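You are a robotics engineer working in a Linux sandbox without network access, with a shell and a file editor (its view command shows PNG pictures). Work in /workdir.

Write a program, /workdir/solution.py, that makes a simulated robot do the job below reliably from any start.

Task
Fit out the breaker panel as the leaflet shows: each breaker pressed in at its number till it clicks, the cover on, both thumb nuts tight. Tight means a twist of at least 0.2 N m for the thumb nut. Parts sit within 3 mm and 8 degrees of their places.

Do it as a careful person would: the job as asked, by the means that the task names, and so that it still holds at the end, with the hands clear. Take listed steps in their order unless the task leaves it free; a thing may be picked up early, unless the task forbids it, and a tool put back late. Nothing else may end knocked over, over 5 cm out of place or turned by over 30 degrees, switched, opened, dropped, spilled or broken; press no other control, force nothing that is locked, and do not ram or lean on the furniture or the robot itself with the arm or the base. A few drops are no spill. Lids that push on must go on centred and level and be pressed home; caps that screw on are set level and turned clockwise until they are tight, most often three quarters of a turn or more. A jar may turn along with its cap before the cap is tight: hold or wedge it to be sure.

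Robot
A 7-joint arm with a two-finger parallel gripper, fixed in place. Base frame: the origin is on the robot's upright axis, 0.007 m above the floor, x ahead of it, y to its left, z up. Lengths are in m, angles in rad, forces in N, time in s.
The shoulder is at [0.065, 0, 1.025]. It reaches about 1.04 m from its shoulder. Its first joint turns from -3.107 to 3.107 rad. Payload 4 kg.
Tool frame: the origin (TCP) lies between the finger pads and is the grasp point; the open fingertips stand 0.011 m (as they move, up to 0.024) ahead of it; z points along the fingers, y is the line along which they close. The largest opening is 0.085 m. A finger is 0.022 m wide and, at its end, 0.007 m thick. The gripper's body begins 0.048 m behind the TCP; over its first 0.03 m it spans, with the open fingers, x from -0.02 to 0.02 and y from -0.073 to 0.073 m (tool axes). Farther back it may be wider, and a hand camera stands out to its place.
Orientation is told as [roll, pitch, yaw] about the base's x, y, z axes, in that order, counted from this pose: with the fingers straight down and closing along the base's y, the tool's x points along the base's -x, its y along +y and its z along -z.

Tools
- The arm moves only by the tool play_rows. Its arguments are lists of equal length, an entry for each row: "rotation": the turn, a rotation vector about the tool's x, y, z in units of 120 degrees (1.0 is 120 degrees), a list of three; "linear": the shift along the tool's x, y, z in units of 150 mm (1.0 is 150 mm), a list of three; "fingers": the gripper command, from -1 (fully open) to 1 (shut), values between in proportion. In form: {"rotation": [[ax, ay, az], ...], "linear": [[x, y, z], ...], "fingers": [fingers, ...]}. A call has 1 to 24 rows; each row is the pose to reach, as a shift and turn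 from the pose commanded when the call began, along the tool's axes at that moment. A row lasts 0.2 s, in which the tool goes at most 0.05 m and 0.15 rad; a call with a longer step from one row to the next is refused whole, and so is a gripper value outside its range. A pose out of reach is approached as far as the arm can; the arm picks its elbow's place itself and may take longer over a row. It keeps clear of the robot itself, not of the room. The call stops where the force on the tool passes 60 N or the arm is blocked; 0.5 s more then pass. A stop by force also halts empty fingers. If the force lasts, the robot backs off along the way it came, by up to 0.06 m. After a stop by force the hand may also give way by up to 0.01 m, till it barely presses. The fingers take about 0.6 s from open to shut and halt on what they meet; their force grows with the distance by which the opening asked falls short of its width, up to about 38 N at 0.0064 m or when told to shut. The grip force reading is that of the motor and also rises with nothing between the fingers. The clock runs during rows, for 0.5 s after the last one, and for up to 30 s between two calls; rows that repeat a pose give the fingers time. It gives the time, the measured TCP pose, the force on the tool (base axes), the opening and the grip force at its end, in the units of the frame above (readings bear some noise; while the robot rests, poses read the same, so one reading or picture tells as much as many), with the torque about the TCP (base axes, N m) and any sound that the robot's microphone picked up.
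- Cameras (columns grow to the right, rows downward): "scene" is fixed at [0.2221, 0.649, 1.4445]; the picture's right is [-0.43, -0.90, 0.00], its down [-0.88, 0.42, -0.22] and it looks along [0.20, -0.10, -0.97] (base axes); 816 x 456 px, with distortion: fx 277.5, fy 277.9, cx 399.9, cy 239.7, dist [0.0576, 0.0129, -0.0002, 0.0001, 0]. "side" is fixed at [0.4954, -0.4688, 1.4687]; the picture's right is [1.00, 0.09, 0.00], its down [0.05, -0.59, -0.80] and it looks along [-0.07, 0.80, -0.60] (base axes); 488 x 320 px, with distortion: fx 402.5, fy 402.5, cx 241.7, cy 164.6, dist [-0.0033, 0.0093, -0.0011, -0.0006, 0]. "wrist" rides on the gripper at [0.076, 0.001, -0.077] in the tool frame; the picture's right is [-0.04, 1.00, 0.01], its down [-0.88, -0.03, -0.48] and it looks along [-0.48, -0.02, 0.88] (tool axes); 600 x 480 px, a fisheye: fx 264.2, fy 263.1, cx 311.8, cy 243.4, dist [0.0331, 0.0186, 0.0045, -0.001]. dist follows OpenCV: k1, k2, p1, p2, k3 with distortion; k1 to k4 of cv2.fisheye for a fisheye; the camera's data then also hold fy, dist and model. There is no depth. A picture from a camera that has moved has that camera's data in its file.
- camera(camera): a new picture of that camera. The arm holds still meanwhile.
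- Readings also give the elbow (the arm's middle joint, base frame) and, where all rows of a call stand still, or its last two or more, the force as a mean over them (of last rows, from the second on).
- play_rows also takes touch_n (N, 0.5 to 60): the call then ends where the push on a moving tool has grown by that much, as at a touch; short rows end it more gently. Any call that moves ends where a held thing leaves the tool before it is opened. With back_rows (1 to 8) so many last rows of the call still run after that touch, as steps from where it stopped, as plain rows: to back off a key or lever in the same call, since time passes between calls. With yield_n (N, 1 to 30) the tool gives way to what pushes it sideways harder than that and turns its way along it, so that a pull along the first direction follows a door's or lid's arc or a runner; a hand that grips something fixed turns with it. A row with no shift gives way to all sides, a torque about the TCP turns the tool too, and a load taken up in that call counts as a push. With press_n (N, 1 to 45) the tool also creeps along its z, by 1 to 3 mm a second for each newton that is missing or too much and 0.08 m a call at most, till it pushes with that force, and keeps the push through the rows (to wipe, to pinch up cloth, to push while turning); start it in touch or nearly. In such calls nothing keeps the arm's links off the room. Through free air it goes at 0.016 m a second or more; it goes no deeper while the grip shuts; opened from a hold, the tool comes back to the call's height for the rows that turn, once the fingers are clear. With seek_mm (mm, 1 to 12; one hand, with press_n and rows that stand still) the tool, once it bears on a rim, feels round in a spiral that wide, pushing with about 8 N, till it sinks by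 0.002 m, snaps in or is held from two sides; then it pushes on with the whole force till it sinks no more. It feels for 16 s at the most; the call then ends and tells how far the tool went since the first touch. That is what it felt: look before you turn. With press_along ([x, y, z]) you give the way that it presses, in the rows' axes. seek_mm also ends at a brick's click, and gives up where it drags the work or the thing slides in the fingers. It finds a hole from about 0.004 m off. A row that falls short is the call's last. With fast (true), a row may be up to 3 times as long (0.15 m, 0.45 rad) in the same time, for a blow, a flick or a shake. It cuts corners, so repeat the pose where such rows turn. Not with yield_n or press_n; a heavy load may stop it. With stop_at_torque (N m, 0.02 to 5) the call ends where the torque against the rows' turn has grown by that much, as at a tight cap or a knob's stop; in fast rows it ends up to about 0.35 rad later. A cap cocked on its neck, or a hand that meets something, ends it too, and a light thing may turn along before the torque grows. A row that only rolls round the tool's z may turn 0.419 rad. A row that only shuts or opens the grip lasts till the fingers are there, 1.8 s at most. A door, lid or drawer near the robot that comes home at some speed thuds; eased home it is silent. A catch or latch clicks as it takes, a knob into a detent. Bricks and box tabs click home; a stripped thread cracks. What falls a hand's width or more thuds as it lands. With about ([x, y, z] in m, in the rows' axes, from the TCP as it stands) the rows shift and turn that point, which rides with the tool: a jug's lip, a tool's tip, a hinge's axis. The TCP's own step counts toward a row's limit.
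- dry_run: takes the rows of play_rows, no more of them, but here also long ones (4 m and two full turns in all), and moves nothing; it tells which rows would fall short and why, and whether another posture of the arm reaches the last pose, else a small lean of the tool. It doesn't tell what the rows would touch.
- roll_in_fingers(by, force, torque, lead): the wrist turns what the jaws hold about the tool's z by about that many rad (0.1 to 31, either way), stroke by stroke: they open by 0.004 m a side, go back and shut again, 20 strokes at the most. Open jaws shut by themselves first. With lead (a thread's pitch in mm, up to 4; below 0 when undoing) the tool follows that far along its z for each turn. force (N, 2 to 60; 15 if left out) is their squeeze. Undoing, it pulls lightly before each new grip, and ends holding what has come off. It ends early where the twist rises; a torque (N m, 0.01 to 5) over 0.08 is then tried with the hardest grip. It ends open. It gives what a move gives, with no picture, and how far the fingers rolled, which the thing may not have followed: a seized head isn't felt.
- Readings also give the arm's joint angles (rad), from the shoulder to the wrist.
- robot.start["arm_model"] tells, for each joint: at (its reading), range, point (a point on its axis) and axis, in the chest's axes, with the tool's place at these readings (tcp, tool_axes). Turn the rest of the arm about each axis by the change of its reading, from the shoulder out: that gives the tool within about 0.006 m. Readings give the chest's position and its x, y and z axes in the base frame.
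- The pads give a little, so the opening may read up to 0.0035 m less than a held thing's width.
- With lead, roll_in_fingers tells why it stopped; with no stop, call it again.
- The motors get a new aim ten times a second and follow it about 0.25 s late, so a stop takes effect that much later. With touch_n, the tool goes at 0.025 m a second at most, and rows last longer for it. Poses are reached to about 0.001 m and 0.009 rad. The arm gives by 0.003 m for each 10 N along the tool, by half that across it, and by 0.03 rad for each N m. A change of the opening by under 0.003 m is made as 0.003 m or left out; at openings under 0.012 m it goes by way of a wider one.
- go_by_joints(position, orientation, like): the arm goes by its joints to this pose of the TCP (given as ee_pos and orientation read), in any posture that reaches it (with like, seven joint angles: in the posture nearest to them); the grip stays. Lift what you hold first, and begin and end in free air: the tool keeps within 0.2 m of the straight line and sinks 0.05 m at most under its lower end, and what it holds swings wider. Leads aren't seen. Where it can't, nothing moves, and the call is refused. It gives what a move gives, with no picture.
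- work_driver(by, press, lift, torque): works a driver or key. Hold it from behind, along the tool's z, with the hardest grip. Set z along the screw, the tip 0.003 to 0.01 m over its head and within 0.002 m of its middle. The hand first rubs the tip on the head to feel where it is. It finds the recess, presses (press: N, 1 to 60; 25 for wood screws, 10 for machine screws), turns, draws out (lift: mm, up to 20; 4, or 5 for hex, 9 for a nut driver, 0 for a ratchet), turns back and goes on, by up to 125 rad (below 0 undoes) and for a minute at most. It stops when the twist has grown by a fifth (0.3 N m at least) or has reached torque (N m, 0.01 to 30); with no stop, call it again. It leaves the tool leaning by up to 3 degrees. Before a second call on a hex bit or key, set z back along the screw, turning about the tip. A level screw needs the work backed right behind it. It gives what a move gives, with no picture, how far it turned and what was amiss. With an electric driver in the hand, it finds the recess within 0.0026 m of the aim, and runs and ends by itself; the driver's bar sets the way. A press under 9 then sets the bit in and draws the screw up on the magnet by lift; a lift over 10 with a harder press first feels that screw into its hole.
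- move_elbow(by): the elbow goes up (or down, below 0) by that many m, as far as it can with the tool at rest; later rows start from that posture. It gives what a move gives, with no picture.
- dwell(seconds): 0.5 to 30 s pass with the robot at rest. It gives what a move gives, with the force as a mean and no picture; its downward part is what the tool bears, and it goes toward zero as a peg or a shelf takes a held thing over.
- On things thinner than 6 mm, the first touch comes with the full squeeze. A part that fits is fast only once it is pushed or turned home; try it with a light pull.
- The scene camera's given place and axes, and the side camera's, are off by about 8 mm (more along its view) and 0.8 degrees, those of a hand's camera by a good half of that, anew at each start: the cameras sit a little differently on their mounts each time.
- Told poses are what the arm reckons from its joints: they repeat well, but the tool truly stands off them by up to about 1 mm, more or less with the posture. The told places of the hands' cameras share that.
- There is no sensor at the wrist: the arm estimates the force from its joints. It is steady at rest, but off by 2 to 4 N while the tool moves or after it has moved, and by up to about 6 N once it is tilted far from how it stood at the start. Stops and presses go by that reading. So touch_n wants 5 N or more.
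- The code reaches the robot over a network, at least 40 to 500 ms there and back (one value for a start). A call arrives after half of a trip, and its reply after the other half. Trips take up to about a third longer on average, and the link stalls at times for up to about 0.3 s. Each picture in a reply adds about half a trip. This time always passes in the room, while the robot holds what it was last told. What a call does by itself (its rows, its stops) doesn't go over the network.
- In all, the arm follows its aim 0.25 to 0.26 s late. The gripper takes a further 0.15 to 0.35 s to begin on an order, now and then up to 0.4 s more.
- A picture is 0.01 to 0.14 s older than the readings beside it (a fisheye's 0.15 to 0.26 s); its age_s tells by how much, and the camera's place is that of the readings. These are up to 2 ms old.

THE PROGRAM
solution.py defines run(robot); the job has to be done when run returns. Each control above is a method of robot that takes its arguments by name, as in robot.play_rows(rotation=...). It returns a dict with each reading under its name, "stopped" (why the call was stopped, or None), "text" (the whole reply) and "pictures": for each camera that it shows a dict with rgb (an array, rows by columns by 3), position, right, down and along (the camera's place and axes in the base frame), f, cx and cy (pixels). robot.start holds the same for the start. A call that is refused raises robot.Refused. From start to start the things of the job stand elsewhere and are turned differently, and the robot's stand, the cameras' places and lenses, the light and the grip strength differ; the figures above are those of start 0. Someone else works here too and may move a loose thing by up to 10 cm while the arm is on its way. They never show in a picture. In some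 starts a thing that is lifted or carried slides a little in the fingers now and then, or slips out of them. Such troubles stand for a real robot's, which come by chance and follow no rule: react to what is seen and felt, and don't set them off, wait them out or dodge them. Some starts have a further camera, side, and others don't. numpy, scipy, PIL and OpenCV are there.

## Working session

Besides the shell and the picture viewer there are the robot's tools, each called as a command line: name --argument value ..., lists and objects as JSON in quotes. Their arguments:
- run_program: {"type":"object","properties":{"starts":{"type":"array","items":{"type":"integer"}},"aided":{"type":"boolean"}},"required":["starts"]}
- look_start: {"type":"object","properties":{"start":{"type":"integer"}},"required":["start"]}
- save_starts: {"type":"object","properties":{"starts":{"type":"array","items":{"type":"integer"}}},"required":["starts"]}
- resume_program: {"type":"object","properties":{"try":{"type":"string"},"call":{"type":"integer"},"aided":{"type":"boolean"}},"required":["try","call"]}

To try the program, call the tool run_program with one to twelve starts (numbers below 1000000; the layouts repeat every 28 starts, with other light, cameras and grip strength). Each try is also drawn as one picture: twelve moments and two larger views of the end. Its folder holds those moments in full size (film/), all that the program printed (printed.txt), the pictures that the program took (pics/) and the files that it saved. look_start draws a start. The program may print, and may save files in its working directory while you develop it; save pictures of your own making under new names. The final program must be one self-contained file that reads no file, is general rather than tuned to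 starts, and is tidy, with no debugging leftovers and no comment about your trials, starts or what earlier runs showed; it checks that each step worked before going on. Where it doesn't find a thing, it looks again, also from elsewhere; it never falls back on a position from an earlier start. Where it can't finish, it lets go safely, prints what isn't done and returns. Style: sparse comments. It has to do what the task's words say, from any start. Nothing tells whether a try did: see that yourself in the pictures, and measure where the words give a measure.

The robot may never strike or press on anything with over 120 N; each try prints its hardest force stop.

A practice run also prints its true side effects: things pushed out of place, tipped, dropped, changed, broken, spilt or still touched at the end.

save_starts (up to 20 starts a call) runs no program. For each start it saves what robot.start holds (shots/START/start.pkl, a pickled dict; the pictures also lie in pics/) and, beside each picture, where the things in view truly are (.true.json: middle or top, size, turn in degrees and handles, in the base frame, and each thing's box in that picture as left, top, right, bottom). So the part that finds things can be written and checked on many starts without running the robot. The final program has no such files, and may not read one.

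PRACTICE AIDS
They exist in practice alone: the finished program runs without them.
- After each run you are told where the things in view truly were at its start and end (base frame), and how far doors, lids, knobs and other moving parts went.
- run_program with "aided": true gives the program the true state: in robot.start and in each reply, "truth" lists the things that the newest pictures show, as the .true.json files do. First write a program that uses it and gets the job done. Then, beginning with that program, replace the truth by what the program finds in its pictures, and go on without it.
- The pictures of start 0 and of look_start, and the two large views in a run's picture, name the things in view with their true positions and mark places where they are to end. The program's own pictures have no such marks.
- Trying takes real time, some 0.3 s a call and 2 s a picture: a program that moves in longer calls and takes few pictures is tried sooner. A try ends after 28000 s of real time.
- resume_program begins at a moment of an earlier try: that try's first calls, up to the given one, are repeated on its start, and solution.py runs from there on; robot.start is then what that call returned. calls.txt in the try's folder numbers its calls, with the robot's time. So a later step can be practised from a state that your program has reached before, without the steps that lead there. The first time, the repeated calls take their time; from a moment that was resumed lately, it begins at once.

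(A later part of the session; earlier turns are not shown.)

```bash
cd /workdir && ls && wc -l p/*.py && cat p/a_head.py p/b_vision.py
```

```text
ba0.py
ba1.py
dbg.py
dev.py
dv.py
final.py
fit0.py
h17.npy
kin0.py
mk.sh
mont.py
p
pad0.py
pics
runs
shots
solution.py
src
start0
t1.py
t2.py
t3.py
t4.py
t5.py
tr.py
v
x17.pkl
  235 p/a_head.py
  177 p/b_vision.py
  156 p/c_find.py
  114 p/d_arm.py
  191 p/e_plan.py
  353 p/f_job.py
 1226 total
"""Fit out the breaker panel: five breakers, the cover and two thumb nuts.

Everything is found with the wrist camera, by fitting solid models of the parts to the edges in its pictures.
Poses are 4 x 4 matrices in the base frame. Part shapes are in mm; their common scale is measured.
"""
import collections
import functools
import itertools

import cv2
import numpy as np
from scipy.spatial.transform import Rotation

MM = 1e-3
X, Y, Z = np.eye(3)
DOWN = np.diag([-1., 1., -1.])
SHOULDER = np.array([.06, 0., 1.025])
UPPER_ARM, FOREARM, HAND = .4208, .3143, .3095
WIDEST = .085

# The leaflet's plan, in its order: rating, and the middle of its seat along the panel.
SEATS = [(40, -63.5), (20, -25.4), (15, 0.), (30, 38.1), (20, 76.2)]
SEAT_Z, RIM_Z, STUD_TOP, PLATE_Z = 10., 56., 68., 2.
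STUDS = [(-116., 20.), (116., 20.)]
HANDLES = (47.9, -60.)

TABLE, DARK, WALL, RIM, WHITE, PLATE, RED, BLUE, GREEN, ORANGE, VAGUE = range(11)
SHADES = np.log([[210, 203, 178], [58, 58, 58], [92, 94, 98], [145, 148, 155], [215, 215, 210], [160, 168, 175],
                 [200, 75, 65], [65, 92, 175], [60, 140, 80], [210, 125, 48], [128, 128, 128]]).astype(np.float32)
CAPS = {40: (ORANGE, 24.5), 30: (GREEN, 24.5), 20: (RED, 12.), 15: (BLUE, 12.)}


class Setback(Exception):
    """A step did not work out, but may be tried again."""


# ---------------------------------------------------------------- geometry

def norm(v):
    return np.linalg.norm(v, axis=-1)


def unit(v):
    return v / (norm(v)[..., None] + 1e-12)


def turn(vector):
    return cv2.Rodrigues(np.array(vector, float))[0]


def turn_of(rotation):
    return Rotation.from_matrix(rotation).as_rotvec()


def pose(place=(0, 0, 0), rotation=np.eye(3)):
    frame = np.eye(4)
    frame[:3, :3], frame[:3, 3] = rotation, place
    return frame


def inverse(frame):
    return pose(-frame[:3, 3] @ frame[:3, :3], frame[:3, :3].T)


def apply(frame, points):
    return points @ frame[:3, :3].T + frame[:3, 3]


def moved(frame, shift, spin=(0, 0, 0)):
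    return pose(frame[:3, 3] + shift, turn(spin) @ frame[:3, :3])


def corners(low, high):
    return np.array(list(itertools.product(*zip(low, high))))


# ---------------------------------------------------------------- shapes

class Prism:
    """A convex, counter-clockwise outline drawn up from z0 to z1."""

    def __init__(self, outline, z0, z1, paint, sharp=True):
        flat = np.array(outline, float) * MM
        low, high = (np.c_[flat, np.full(len(flat), z * MM)] for z in (z0, z1))
        sides = unit(np.cross(np.roll(low, -1, 0) - low, Z))
        self.normals = np.r_[sides, [Z, -Z]].astype(np.float32)
        self.offsets = np.r_[(sides * low).sum(1), z1 * MM, -z0 * MM]
        self.low, self.high, self.paint = low.min(0), high.max(0), paint
        self.edges = list(zip(high, np.roll(high, -1, 0))) if sharp else []
        if sharp and z1 - z0 > 2.9:
            self.edges += list(zip(low, np.roll(low, -1, 0))) + list(zip(low, high))
        self.shifted = lambda x, y, z: Prism(np.add(outline, (x, y)), z0 + z, z1 + z, paint, sharp)


def box(x0, x1, y0, y1, z0, z1, paint=VAGUE, sharp=True):
    (x0, x1), (y0, y1) = sorted((x0, x1)), sorted((y0, y1))
    return Prism([(x0, y0), (x1, y0), (x1, y1), (x0, y1)], z0, z1, paint, sharp)


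def disc(x, y, radius, z0, z1, paint, sides=10):
    angles = np.arange(sides) * 2 * np.pi / sides
    radius /= np.cos(np.pi / sides)
    return Prism(np.c_[x + radius * np.cos(angles), y + radius * np.sin(angles)], z0, z1, paint)


class Shape:
    """Painted prisms, points along their edges, and the boxes that the hand has to keep off."""

    def __init__(self, parts, bulk=None, spacing=.003):
        self.parts, self.bulk = parts, bulk or parts
        self.low, self.high = np.min([p.low for p in parts], 0), np.max([p.high for p in parts], 0)
        samples = [(a + (b - a) * (k + .5) / n, unit(b - a)) for part in parts for a, b in part.edges
                   for n in [max(1, int(norm(b - a) / spacing))] for k in range(n)]
        self.points, self.tangents = np.reshape(samples, (-1, 2, 3)).transpose(1, 0, 2)

    def joined(self, other, offset):
        return Shape(self.parts + [part.shifted(*offset) for part in other.parts],
                     self.bulk + [part.shifted(*offset) for part in other.bulk], .004)

    def skin(self):
        """Balls (x, y, z, radius) that cover the faces of the bulk."""
        balls = []
        for part in self.bulk:
            size = part.high - part.low
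            gap, radius = (.008, 0) if np.median(size) < .051 and size.max() < .075 else (.02, .006)
            grid = np.array(list(itertools.product(*map(np.linspace, part.low, part.high, (size / gap + 2).astype(int)))))
            grid = grid[(np.isclose(grid, part.low) | np.isclose(grid, part.high)).any(1)]
            balls.append(np.c_[grid, np.full(len(grid), radius)])
        return np.concatenate(balls)


def panel_bed():
    return [box(-94.8, 94.8, -46, 70.2, 7.2, 9.9, DARK), box(-89, 89, 52.2, 67.8, 9.9, 10, WHITE),
            box(-79.8, 79.8, -69.9, -59.9, 17.9, 18, WHITE), box(-79.8, 79.8, -69.9, -59.9, 3, 17.9, WALL, False)]


def panel_shape():
    x, y = 134.6, 84.7
    walls = [(-x, x, -y, 4 - y), (-x, x, y - 4, y), (-x, 4 - x, -y, y), (x - 4, x, -y, y)]
    bulk = [box(*wall, 0, RIM_Z, WALL, False) for wall in walls] + panel_bed()
    bulk += [disc(*stud, 7, 3, RIM_Z - .1, VAGUE) for stud in STUDS]
    bulk += [disc(*stud, 2.5, RIM_Z, STUD_TOP, VAGUE) for stud in STUDS]
    bulk += [box(side * x, side * (x + 24), -11, 11, 0, 5, VAGUE, False) for side in (-1, 1)]
    trim = [box(*wall, RIM_Z, RIM_Z + .1, RIM) for wall in walls] + [box(-x, x, -y, y, 0, 3, WALL)]
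    return Shape(bulk + trim + [disc(*stud, 7, RIM_Z - .1, RIM_Z, RIM) for stud in STUDS], bulk, .005)


def cover_shape():
    x, y, wide, deep = 136.8, 86.9, 89, 21.8
    strips = [(-x, x, -y, -deep), (-x, x, deep, y), (-x, -wide, -deep, deep), (wide, x, -deep, deep)]
    bulk = [box(*strip, 0, PLATE_Z, PLATE) for strip in strips]
    bulk += [box(-24.3, 24.3, at - 5.5, at + 5.5, PLATE_Z, 19.9, DARK) for at in HANDLES]
    marks = [box(-88.6, 88.6, -41.8, -26.7, PLATE_Z, PLATE_Z + .1, WHITE)]
    return Shape(bulk + marks + [disc(*stud, 3.3, PLATE_Z, PLATE_Z + .1, TABLE) for stud in STUDS], bulk, .004)


def breaker_shape(paint, half):
    bulk = [box(-half, half, -36.9, 36.9, 0, 43.8, DARK), box(-half, half, -20.9, 20.9, 43.8, 61.5, paint),
            box(6 - half, half - 6, 5.3, 12.7, 61.5, 69.3, DARK)]
    screws = [disc(x, -29, 3.4, 43.8, 44.8, WHITE, 8) for x in ((-12.7, 12.7) if half > 20 else (0,))]
    return Shape(bulk + screws, bulk, .0024)


SHAPES = {amps: breaker_shape(*cap) for amps, cap in CAPS.items()}
SHAPES.update(panel=panel_shape(), cover=cover_shape(), nut=Shape([disc(0, 0, 13.3, 0, 15.5, DARK, 24)]),
              bed=Shape(panel_bed() + [box(-112, 112, -76, 76, 7, 7.1, WALL), box(-125, 125, -89, 89, 6.9, 7)]))


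def tip_ahead(opening):
    """How far the fingertips stand ahead of the TCP."""
    return np.sqrt(.0571 ** 2 - (.0376 - (WIDEST - opening) / 2) ** 2) - .032


@functools.lru_cache(None)
def hand_shape(opening_mm):
    y, tip = opening_mm / 2, tip_ahead(opening_mm * MM) / MM
    parts = [box(-38, 38, -44, 44, -140, -78), box(-32, 32, -44, 44, -78, -60)]
    for s in (-1, 1):
        parts += [box(-11, 11, s * y, s * (y + 8), tip - 16, tip), box(-11, 11, s * y, s * (y + 14), tip - 37, tip - 16),
                  box(-20, 20, s * (y - 4), s * (y + 22), tip - 45, tip - 37),
                  box(-20, 20, s * (y - 14), s * (y + 31), tip - 62, tip - 45),
                  box(-20, 20, s * (y - 28), s * (y / 2 + 52), -95, tip - 62)]
    return Shape(parts, parts + [box(38, 106, -36, 36, -118, -71), box(-60, 75, -47, 47, -175, -118),
                                 box(-60, -38, -35, 35, -118, -85), box(-47, 47, -47, 47, -360, -175)])


class Thing:
    def __init__(self, kind, frame, scale=1., shape=None):
        self.kind, self.frame, self.scale, self.shape = kind, frame, scale, shape or SHAPES[kind]

    def at(self, frame):
        return Thing(self.kind, frame, self.scale, self.shape)

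    def world(self, points):
        return apply(self.frame, np.asarray(points) * self.scale)

    @property
    def centre(self):
        return self.world((self.shape.low + self.shape.high) / 2)

    @property
    def outline(self):
        return self.world(corners(self.shape.low, self.shape.high))

    @property
    def radius(self):
        return norm(self.shape.high - self.shape.low) * self.scale / 2

    def laid(self, spot, rotation):
        """The same thing turned so, resting with its middle over the spot."""
        turned = self.at(pose(rotation=rotation))
        return self.at(pose(spot - np.r_[turned.centre[:2], turned.outline[:, 2].min()], rotation))


def cast(things, origin, rays):
    """Distance and paint of the first surface along each ray."""
    depth, paint = np.full(len(rays), 9., np.float32), np.full(len(rays), TABLE)
    for thing in things:
        towards = thing.centre - origin
        near = np.flatnonzero(towards @ towards - (rays @ towards) ** 2 < thing.radius ** 2)
        if not len(near):
            continue
        start = apply(inverse(thing.frame), origin) / thing.scale
        local = (rays[near] @ thing.frame[:3, :3] / thing.scale).T.astype(np.float32)
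        for part in thing.shape.parts:
            rate = part.normals @ local
            rate[rate == 0] = 1e-9
            reach = (part.offsets - part.normals @ start).astype(np.float32)[:, None] / rate
            enter, leave = np.where(rate < 0, reach, 0).max(0), np.where(rate > 0, reach, 9).min(0)
            hit = (enter < leave) & (enter < depth[near])
            depth[near[hit]], paint[near[hit]] = enter[hit], part.paint
    return depth, paint


# ---------------------------------------------------------------- vision

def camera_frame(picture):
    u, _, v = np.linalg.svd(np.array([picture['right'], picture['down'], picture['along']], float).T)
    return pose(picture['position'], u @ v)


class Mount:
    """The wrist camera's pose on the tool: as told, and as measured."""

    def __init__(self, told):
        self.told, self.frame = told, told


class View:
    def __init__(self, picture, mount, opening):
        self.mount, self.tool = mount, camera_frame(picture) @ inverse(mount.told)
        self.rgb = np.asarray(picture['rgb'], np.float32)
        self.focal = np.array([picture['f'], picture.get('fy', picture['f'])])
        self.middle = np.array([picture['cx'], picture['cy']])
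        self.bend = np.r_[1., picture['dist'][:4]][::-1]
        self.hand = Thing('hand', self.tool, shape=hand_shape(round(opening / MM)))
        lit = np.pad(self.rgb.max(2) > 12, 1).astype(np.uint8)
        self.clear = cv2.fillConvexPoly(np.zeros_like(lit), cv2.convexHull(cv2.findNonZero(
            cv2.erode(lit, np.ones((5, 5))))), 1)[1:-1, 1:-1].copy()
        for part in self.hand.shape.parts:
            pixels = self.project(self.hand.world(corners(part.low, part.high)))
            cv2.fillConvexPoly(self.clear, cv2.convexHull(pixels.round().astype(np.int32)), 0)
        self.clear = cv2.erode(self.clear, np.ones((9, 9)))

    @property
    def eye(self):
        return self.tool @ self.mount.frame

    def project(self, points):
        local = apply(inverse(self.eye), points)
        off = norm(local[..., :2]) + 1e-12
        angle = np.arctan2(off, local[..., 2]).clip(0, 1.6)
        return local[..., :2] * (angle * np.polyval(self.bend, angle ** 2) / off)[..., None] * self.focal + self.middle

    def rays(self, pixels):
        flat = (pixels - self.middle) / self.focal
        angles = np.linspace(0, 1.6, 400)
        angle = np.interp(norm(flat), angles * np.polyval(self.bend, angles ** 2), angles)[..., None]
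        return np.concatenate([unit(flat) * np.sin(angle), np.cos(angle)], -1) @ self.eye[:3, :3].T

    def on_level(self, pixels, height):
        rays, origin = self.rays(pixels), self.eye[:3, 3]
        return origin + rays * ((height - origin[2]) / np.minimum(rays[..., 2], -.01))[..., None]

    def shows(self, points):
        return sample(self.clear, self.project(np.atleast_2d(points))[None], cv2.INTER_NEAREST)[0] > 0

    def steepness(self, point):
        return unit(self.eye[:3, 3] - point)[2]


def sample(image, pixels, method=cv2.INTER_LINEAR):
    return cv2.remap(image, pixels.astype(np.float32), None, method)


def trace(view, thing, others, reach):
    """Find the thing's edges within reach pixels of where they should be.

    Gives the model points that should show, their edge normals and their offsets in the picture (nan: not found).
    """
    points, origin = thing.world(thing.shape.points), view.eye[:3, 3]
    keep = view.shows(points)
    keep[keep] = cast([thing, *others], origin, unit(points[keep] - origin))[0] > norm(points[keep] - origin) - 4e-4
    points, pixels = points[keep], view.project(points[keep])
    along = unit(view.project(points + 1e-4 * thing.shape.tangents[keep] @ thing.frame[:3, :3].T) - pixels)
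    across = along[:, ::-1] * [-1, 1]
    before, after = cast([thing, *others], origin,
                         view.rays(np.r_[pixels - 1.5 * across, pixels + 1.5 * across]))[1].reshape(2, -1)
    keep = (before != after) & (before != VAGUE) & (after != VAGUE)
    points, pixels, along, across = points[keep], pixels[keep], along[keep], across[keep]
    if not len(points):
        return points, across, np.zeros(0)
    change = unit(np.exp(SHADES[after[keep]]) - np.exp(SHADES[before[keep]]))
    steps = np.arange(-reach - 1.5, reach + 1.6, .5)
    line = pixels[:, None] + steps[:, None] * across[:, None]
    colour = np.mean([sample(view.rgb, line + k * along[:, None], cv2.INTER_CUBIC) for k in (-1.5, -.5, .5, 1.5)], 0)
    profile = (colour * change[:, None]).sum(2)
    slope = profile[:, 4:] - profile[:, :-4]
    left, top, right, steps = slope[:, :-2], slope[:, 1:-1], slope[:, 2:], steps[3:-3]
    merit = np.where((top >= left) & (top >= right) & (top > 9), top, 0) * np.exp(-.7 * (steps / reach) ** 2)
    best = np.arange(len(points)), merit.argmax(1)
    fine = .25 * (left - right)[best] / np.minimum((left + right - 2 * top)[best], -1e-6)
    return points, across, np.where(merit[best] > 0, steps[best[1]] + fine, np.nan)


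def support(views, thing, others=()):
    """The share of the thing's edges that the pictures bear out."""
    hits = [np.zeros(4)]
    for view in views:
        points, _, offsets = trace(view, thing, others, 3)
        hits.append(np.nan_to_num(np.exp(-.5 * (offsets / (.5 + .16 / norm(points - view.eye[:3, 3]))) ** 2)))
    return np.concatenate(hits).mean()


RESTING = (.01, .01, .0005, 0, 0, .2)


def fit(views, thing, others=(), slack=RESTING, reaches=(7, 4, 3), calibrate=False):
    """Move the thing onto its edges in the pictures; slack is the doubt in its shift and turn.

    With calibrate, its scale and the camera's mount are measured too. Each view may be slightly off by itself.
    """
    thing, mount = thing.at(thing.frame), views[0].mount
    shake = ([.0004] * 3 + [.001] * 3) * len(views)
    spread = np.r_[slack, np.array([.05] + [.005] * 3 + [.01] * 3) * calibrate, np.array(shake) * (len(views) > 1)]
    done = np.zeros(len(spread))
    for reach in reaches:
        rows, errors = [], []
        for k, view in enumerate(views):
            points, across, offsets = trace(view, thing, others, reach)
            found = ~np.isnan(offsets)
            points, across, eye = points[found], across[found], view.eye
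            pull = np.stack([((view.project(points + 1e-5 * axis) - view.project(points)) * across).sum(1) / 1e-5
                             for axis in (X, Y, Z)], 1)
            lever, swing = points - thing.frame[:3, 3], np.cross(pull, points - eye[:3, 3])
            row = np.zeros((len(points), len(spread)))
            row[:, :13] = np.c_[pull, np.cross(lever, pull), (lever * pull).sum(1),
                                -pull @ eye[:3, :3], swing @ eye[:3, :3]]
            row[:, 13 + 6 * k:19 + 6 * k] = np.c_[-pull, swing]
            rows.append(row * spread)
            errors.append(offsets[found])
        rows, errors, step = np.concatenate(rows), np.concatenate(errors), np.zeros(len(spread))
        for width in reach * np.array([1, .5, .3, .2, .15, .15]):
            weighted = rows.T / (1 + ((errors - rows @ step) / width) ** 2)
            step = np.linalg.solve(weighted @ rows + np.eye(len(step)), weighted @ errors - done)
        done[:13] += step[:13]
        step = step * spread
        thing.frame, thing.scale = moved(thing.frame, step[:3], step[3:6]), thing.scale * (1 + step[6])
        mount.frame = mount.frame @ pose(step[7:10], turn(step[10:13]))
    return thing


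def edge_field(shades, valid):
    """Colour gradients, levelled so that faint and strong edges count nearly alike."""
    smooth = cv2.GaussianBlur(shades, (0, 0), 1.)
    slopes = [cv2.Sobel(smooth, cv2.CV_32F, *order, scale=1 / 8) for order in ((1, 0), (0, 1))]
    size = np.sqrt((slopes[0] ** 2 + slopes[1] ** 2).sum(2) + .1 ** 2)
    gain = (cv2.erode(valid.astype(np.uint8), np.ones((5, 5))) / size)[..., None]
    return [slope * gain for slope in slopes]


def search(view, models, span, step, others=()):
    """Slide each model up to span over the table; gives (score, thing) for its best place, best first."""
    origin, centre = view.eye[:3, 3], np.mean([model.centre for model in models], 0)
    shadow = np.concatenate([model.outline for model in models]) - origin
    shadow = origin + shadow * (centre[2] - origin[2]) / np.minimum(shadow[:, 2:], -.02)
    half, margin = int(np.abs(shadow - centre).max() / step) + 4, int(span / step)

    def grid(n):
        return centre + step * np.dstack([*np.meshgrid(*[np.arange(-n, n + 1)] * 2), np.zeros((2 * n + 1,) * 2)])

    ground = grid(half + margin)
    pixels = view.project(ground)
    in_front = cast(others, origin, unit(ground - origin).reshape(-1, 3))[0].reshape(ground.shape[:2])
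    valid = sample(view.clear, pixels) * (in_front > norm(ground - origin))
    blur = max(.4, .4 * step * view.focal[0] / norm(centre - origin))
    seen = edge_field(np.log(sample(cv2.GaussianBlur(view.rgb, (0, 0), blur), pixels) + 5), valid)
    rays, found = unit(grid(half) - origin), []
    for model in models:
        paint = cast([model], origin, rays.reshape(-1, 3))[1].reshape(rays.shape[:2])
        drawn = edge_field(SHADES[paint], paint != VAGUE)
        score = sum(cv2.matchTemplate(a, b, cv2.TM_CCORR) for a, b in zip(seen, drawn))
        _, best, _, (column, row) = cv2.minMaxLoc(score / (sum((d ** 2).sum() for d in drawn) + 5))
        found.append((best, model.at(moved(model.frame, step * np.array([column - margin, row - margin, 0])))))
    return sorted(found, key=lambda entry: -entry[0])


def spun(thing, spot, count, faces=(np.eye(3),)):
    return [thing.laid(spot, turn(Z * k * 2 * np.pi / count) @ face) for face in faces for k in range(count)]
```

```bash
cd /workdir && cat p/c_find.py p/d_arm.py
```

```text
# ---------------------------------------------------------------- finding things

UPRIGHT = np.eye(3)
SIDES = (turn(Y * np.pi / 2), turn(-Y * np.pi / 2))
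ENDS = (turn(X * np.pi / 2), turn(-X * np.pi / 2))


def best_views(views, point, radius, count):
    """The pictures that show the surroundings of a point best."""
    ring = point + radius * np.array([X, Y, -X, -Y, 0 * Z])
    rated = [(view.shows(ring).mean() ** 2 * view.steepness(point) / norm(view.eye[:3, 3] - point), view)
             for view in views if view.shows(point)[0] and view.steepness(point) > .45]
    return [view for _, view in sorted(rated, key=lambda entry: -entry[0])[:count]]


def best_fit(views, guesses, others=(), **options):
    fitted = [fit(views, guess, others, **options) for guess in guesses]
    return max(((support(views, thing, others), thing) for thing in fitted), key=lambda entry: entry[0])


def find_panel(view):
    guesses = []
    for height in np.arange(.69, .8, .025):
        models = spun(Thing('bed', pose()), view.on_level(view.middle - [0, 90], height), 60)
        guesses += search(view, models, .25, .005)[:2]
    guesses = [Thing('panel', moved(guess.frame, 0, spin)) for _, guess in guesses for spin in (0 * Z, np.pi * Z)]
    score, panel = best_fit([view], guesses, slack=(.02, .02, .02, 0, 0, .2), reaches=(8, 5, 3, 3))
    return panel if score > .48 and view.shows(panel.world(panel.shape.points)).mean() > .6 else None


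def chroma(rgb):
    logs = np.log(rgb + 8)
    return logs[..., 0] - logs[..., 1], logs[..., 2] - logs[..., 1]


def colour_spots(view, table):
    """Cap-sized patches of colour, each with the ratings that it may stand for."""
    rgb = cv2.GaussianBlur(view.rgb, (0, 0), 1.)
    red, blue = chroma(rgb)
    light = rgb.sum(2) * view.clear
    red -= np.median(red[light >= np.percentile(light, 85)])
    masks = {(20, 40): red > .26, (30,): (red < -.27) & (blue < -.1), (15,): (blue > .18) & (blue - red > .42)}
    for ratings, mask in masks.items():
        mask = cv2.morphologyEx(mask * view.clear, cv2.MORPH_CLOSE, np.ones((5, 5)))
        _, _, stats, middles = cv2.connectedComponentsWithStats(mask)
        for area, middle in zip(stats[1:, cv2.CC_STAT_AREA], middles[1:]):
            spot = view.on_level(middle, table + .035)
            if 1.5e-4 < area * (norm(spot - view.eye[:3, 3]) / view.focal[0]) ** 2 < 4.5e-3:
                yield ratings, spot


def in_work_area(spot, panel):
    x, y, _ = apply(inverse(panel.frame), spot)
    return abs(x) < .66 and -.28 < y < .42 and norm(spot[:2] - SHOULDER[:2]) < 1.02


def hidden(view, spot, others):
    towards = spot - view.eye[:3, 3]
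    return cast(others, view.eye[:3, 3], unit(towards)[None])[0][0] < norm(towards)


def distinct(found, least):
    """Of (score, thing) pairs, the good ones that don't take a better one's place."""
    kept = []
    for score, thing in sorted(found, key=lambda entry: -entry[0]):
        if score > least and all(norm((thing.centre - other.centre)[:2]) > .8 * thing.radius for _, other in kept):
            kept.append((score, thing))
    return kept


def find_breakers(views, panel, others, faces=(UPRIGHT, *SIDES), level=0.):
    floor = panel.frame[2, 3] + level
    spots = [(view.steepness(spot), view, ratings, spot) for view in views
             for ratings, spot in colour_spots(view, floor) if in_work_area(spot, panel)]
    found = []
    for steepness, view, ratings, spot in sorted(spots, key=lambda entry: -entry[0]):
        sure = [thing for _, thing in distinct(found, .7)]
        if steepness < .6 or hidden(view, spot, [*others, *sure]) or \
                any(norm((thing.centre - spot)[:2]) < .04 for thing in sure):
            continue
        guesses = []
        for amps, face in itertools.product(ratings, faces):
            models = spun(Thing(amps, pose(), panel.scale), np.r_[spot[:2], floor], 30, [face])
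            guesses += search(view, models, .05, .0025)[:2]
        guesses = [guess for score, guess in sorted(guesses, key=lambda entry: -entry[0])[:6] if score > .45]
        if guesses:
            found.append(best_fit(best_views(views, spot, .05, 3), guesses, [*others, *sure]))
    return distinct(found, .45)


def find_cover(views, panel, others):
    found, model = [], Thing('cover', pose(), panel.scale)
    for view in views:
        models = spun(model, view.on_level(view.middle - [0, 90], panel.frame[2, 3]), 72)
        for _, guess in search(view, models, .22, .004, others)[:2]:
            chosen = best_views(views, guess.centre, .12, 3)
            if chosen and in_work_area(guess.centre, panel):
                turned = guess.at(moved(guess.frame, guess.frame[:3, 1] * sum(HANDLES) * MM, np.pi * Z))
                found.append(best_fit(chosen, [guess, turned], others, reaches=(9, 6, 4, 3)))
    return distinct(found, .4)[:1]


def darkness(view, nut):
    """How much darker the nut is than what lies around it."""
    rim = cv2.convexHull(view.project(nut.world(nut.shape.points)).astype(np.float32))[:, 0]
    middle = (rim.min(0) + rim.max(0)) / 2
    inside, outside = sample(view.rgb, middle + np.multiply.outer([.65, 1.4], rim - middle)).mean(2) + 5
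    return np.log(np.percentile(outside, 45) / np.percentile(inside, 85))


def find_nuts(views, panel, others, faces=(UPRIGHT,), level=0.):
    found, floor = [], panel.frame[2, 3] + level
    for view in views:
        size = .009 * view.focal[0] / (view.eye[2, 3] - floor)
        grey = np.log(view.rgb.mean(2) + 8)
        dip = cv2.GaussianBlur(grey, (0, 0), 2 * size) - cv2.GaussianBlur(grey, (0, 0), .6 * size)
        peaks = (dip == cv2.dilate(dip, np.ones((15, 15)))) & (dip > .2) & (view.clear > 0)
        for spot in view.on_level(np.argwhere(peaks)[:, ::-1], floor + .008):
            chosen = best_views(views, spot, .02, 3)
            if not chosen or not in_work_area(spot, panel) or hidden(view, spot, others):
                continue
            guesses = [model for face in faces for model in spun(
                Thing('nut', pose(), panel.scale), np.r_[spot[:2], floor], 1 if face is UPRIGHT else 7, [face])]
            score, nut = best_fit(chosen, guesses, others)
            if np.median([darkness(other, nut) for other in chosen if not hidden(other, nut.centre, others)] or 0) > .35:
                found.append((score, nut))
    return distinct(found, .55)


def find_leaflet(first, second, panel):
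    """Triangulate the print in two pictures and wrap a stepped wedge around it."""
    greys = [view.rgb.mean(2).astype(np.uint8) for view in (first, second)]
    here = cv2.goodFeaturesToTrack(greys[0], 600, .01, 5, mask=first.clear)[:, 0]
    there = second.project(first.on_level(here, panel.frame[2, 3] + .07)).astype(np.float32)
    there, tracked, _ = cv2.calcOpticalFlowPyrLK(*greys, here, there, winSize=(15, 15), maxLevel=2,
                                                 flags=cv2.OPTFLOW_USE_INITIAL_FLOW)
    a, b, base = first.rays(here), second.rays(there), (second.eye - first.eye)[:3, 3]
    normal = np.cross(a, b)
    points = first.eye[:3, 3] + a * ((np.cross(base, b) * normal).sum(1) / (norm(normal) ** 2 + 1e-12))[:, None]
    points = apply(inverse(panel.frame), points[(tracked[:, 0] > 0) & (np.abs(unit(normal) @ base) < .002)])
    points = points[(points[:, 1] > .1) & (points[:, 2] > .01) & (norm(points) < .7)]
    lean = np.tan(.6)
    spins = np.arange(-.8, .8, .01)
    backs = np.c_[-np.sin(spins), np.cos(spins), np.full(len(spins), -lean)] @ points.T
    votes = np.abs(backs[:, None] - np.arange(.1, .5, .003)[:, None]) < .008
    k, j = np.unravel_index(votes.sum(2).argmax(), votes.shape[:2])
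    if votes[k, j].sum() < 25:
        return None
    frame = pose(rotation=turn(Z * spins[k])) @ pose(Y * np.median(backs[k, votes[k, j]]))
    across = apply(inverse(frame), points[votes[k, j]])[:, 0] / MM
    across = across[np.abs(across - np.median(across)) < 290]
    spare = max(15, 420 - np.ptp(across))
    steps = [box(across.min() - spare, across.max() + spare, z * lean, 215, 0, z + 25) for z in range(0, 280, 25)]
    return Thing('leaflet', panel.frame @ frame, shape=Shape(steps))


# ---------------------------------------------------------------- the arm

def from_polar(bearing, radius, height, roll, outward=0., sideways=0.):
    """A tool pose about the shoulder; with no roll, the camera is on the far side of the hand."""
    heading = turn(Z * bearing)
    return pose(np.r_[SHOULDER[:2] + radius * heading[:2, 0], height],
                heading @ turn([sideways, -outward, 0]) @ turn(Z * (np.pi + roll)) @ DOWN)


def to_polar(frame):
    x, y, _ = frame[:3, 3] - SHOULDER
    axes = turn(-Z * np.arctan2(y, x)) @ frame[:3, :3]
    lean = unit(np.array([axes[1, 2], -axes[0, 2], 0])) * np.arccos(np.clip(-axes[2, 2], -1, 1))
    level = turn(-lean) @ axes[:, 0]
    return np.array([np.arctan2(y, x), np.hypot(x, y), frame[2, 3], np.arctan2(level[1], level[0]), -lean[1], lean[0]])


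def wrist_of(frame):
    return frame[:3, 3] - HAND * frame[:3, 2] - SHOULDER


def strain(frame):
    """Near 0 for an easy pose, 1 and more for one that the arm should not be sent to."""
    wrist = wrist_of(frame)
    stretch = norm(wrist)
    if not .27 < stretch < .731:
        return 9.
    elbow = np.arccos((stretch ** 2 - UPPER_ARM ** 2 - FOREARM ** 2) / (2 * UPPER_ARM * FOREARM))
    pitch = np.arccos(wrist[2] / stretch) + elbow - np.arcsin(FOREARM * np.sin(elbow) / stretch)
    forearm = np.r_[unit(wrist[:2]) * np.sin(pitch), np.cos(pitch)] @ frame[:3, :3]
    bend, roll = np.arccos(np.clip(forearm[2], -1, 1)), np.arctan2(forearm[1], forearm[0])
    inward = np.r_[unit(wrist[:2]) * np.cos(pitch), -np.sin(pitch)] @ frame[:3, 2]
    twist = np.arccos(np.clip(inward / (np.sin(bend) + 1e-9), -1, 1))
    return max(0, (stretch - .69) / .041, (.36 - stretch) / .09, (bend - 1.75) / .24, (.6 - bend) / .4,
               (abs(roll) - 1.9) / .85, (twist - 1.7) / .7)


def between(start, goal, step=.045):
    shift, spin = goal[:3, 3] - start[:3, 3], turn_of(goal[:3, :3] @ start[:3, :3].T)
    count = int(max(norm(shift) / step, norm(spin) / .14)) + 1
    return [moved(start, shift * k / count, spin * k / count) for k in range(1, count + 1)]


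def sweep(keys):
    """Poses along a path that runs straight from key to key in polar terms."""
    path = []
    for a, b in zip(keys, keys[1:]):
        d = b - a
        count = int(max(norm(d[:3] * [max(a[1], b[1]), 1, 1]) / .035, (abs(d[0] + d[3]) + norm(d[4:])) / .125) + .99)
        path += [from_polar(*(a + d * k / count)) for k in range(1, count + 1)]
    return path or [from_polar(*keys[-1])]


class Arm:
    def __init__(self, robot):
        self.robot = robot
        self.note(robot.start)
        self.aim, self.jaws = self.frame, WIDEST
        picture = robot.start.get('pictures', {}).get('wrist') or robot.camera(camera='wrist')['pictures']['wrist']
        self.mount = Mount(inverse(self.frame) @ camera_frame(picture))

    def note(self, reply):
        self.frame = pose(reply['ee_pos'], Rotation.from_euler('xyz', reply['orientation']).as_matrix() @ DOWN)
        self.force, self.opening = np.array(reply['contact_force']), reply['opening']
        self.heard = str(reply.get('heard') or '')
        self.stopped = reply.get('stopped') or ('out of reach' if 'out of reach' in reply.get('text', '') else '')

    def play(self, frames, **options):
        """Go through the poses; tells whether the tool got to the last one."""
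        frames = [row for a, b in zip([self.aim] + frames, frames) for row in between(a, b)]
        for first in range(0, len(frames), 24):
            rows = [inverse(self.aim) @ frame for frame in frames[first:first + 24]]
            self.note(self.robot.play_rows(
                rotation=[(turn_of(row[:3, :3]) / np.radians(120)).tolist() for row in rows],
                linear=[(row[:3, 3] / .15).tolist() for row in rows],
                fingers=[float(np.clip(1 - 2 * self.jaws / WIDEST, -1, 1))] * len(rows), **options))
            self.aim = self.frame if self.stopped else self.aim @ rows[-1]
            if self.stopped:
                return False
        return True

    def glide(self, goal, step=.03, **options):
        return self.play(between(self.aim, goal, step), **options)

    def follow(self, path):
        """A move through free air."""
        self.aim = self.frame
        if not self.play(path + path[-1:]):
            raise Setback(f'the arm stopped on its way: {self.stopped}')

    def settle(self, goal):
        """Go to a pose in free air and take out what the arm falls short of it."""
        for _ in range(3):
            self.follow(between(self.frame, goal, .02))
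            miss = inverse(goal) @ self.frame
            if norm(miss[:3, 3]) < .0004 and norm(turn_of(miss[:3, :3])) < .003:
                break

    def swing(self, goal):
        self.follow(sweep([to_polar(self.frame), to_polar(goal)]))

    def set_jaws(self, opening):
        self.jaws = opening
        self.play([self.aim] * 2)

    def look(self):
        return View(self.robot.camera(camera='wrist')['pictures']['wrist'], self.mount, self.opening)

    def vantage(self, target, distance, roll, outward=0., sideways=0.):
        """The tool pose that puts the target in the free part of the picture."""
        axes = from_polar(*to_polar(pose(target))[:3], roll, outward, sideways)[:3, :3]
        return pose(target - axes @ (self.mount.frame[:3, 3] + distance * np.array([-.15, 0, 1])), axes)
```

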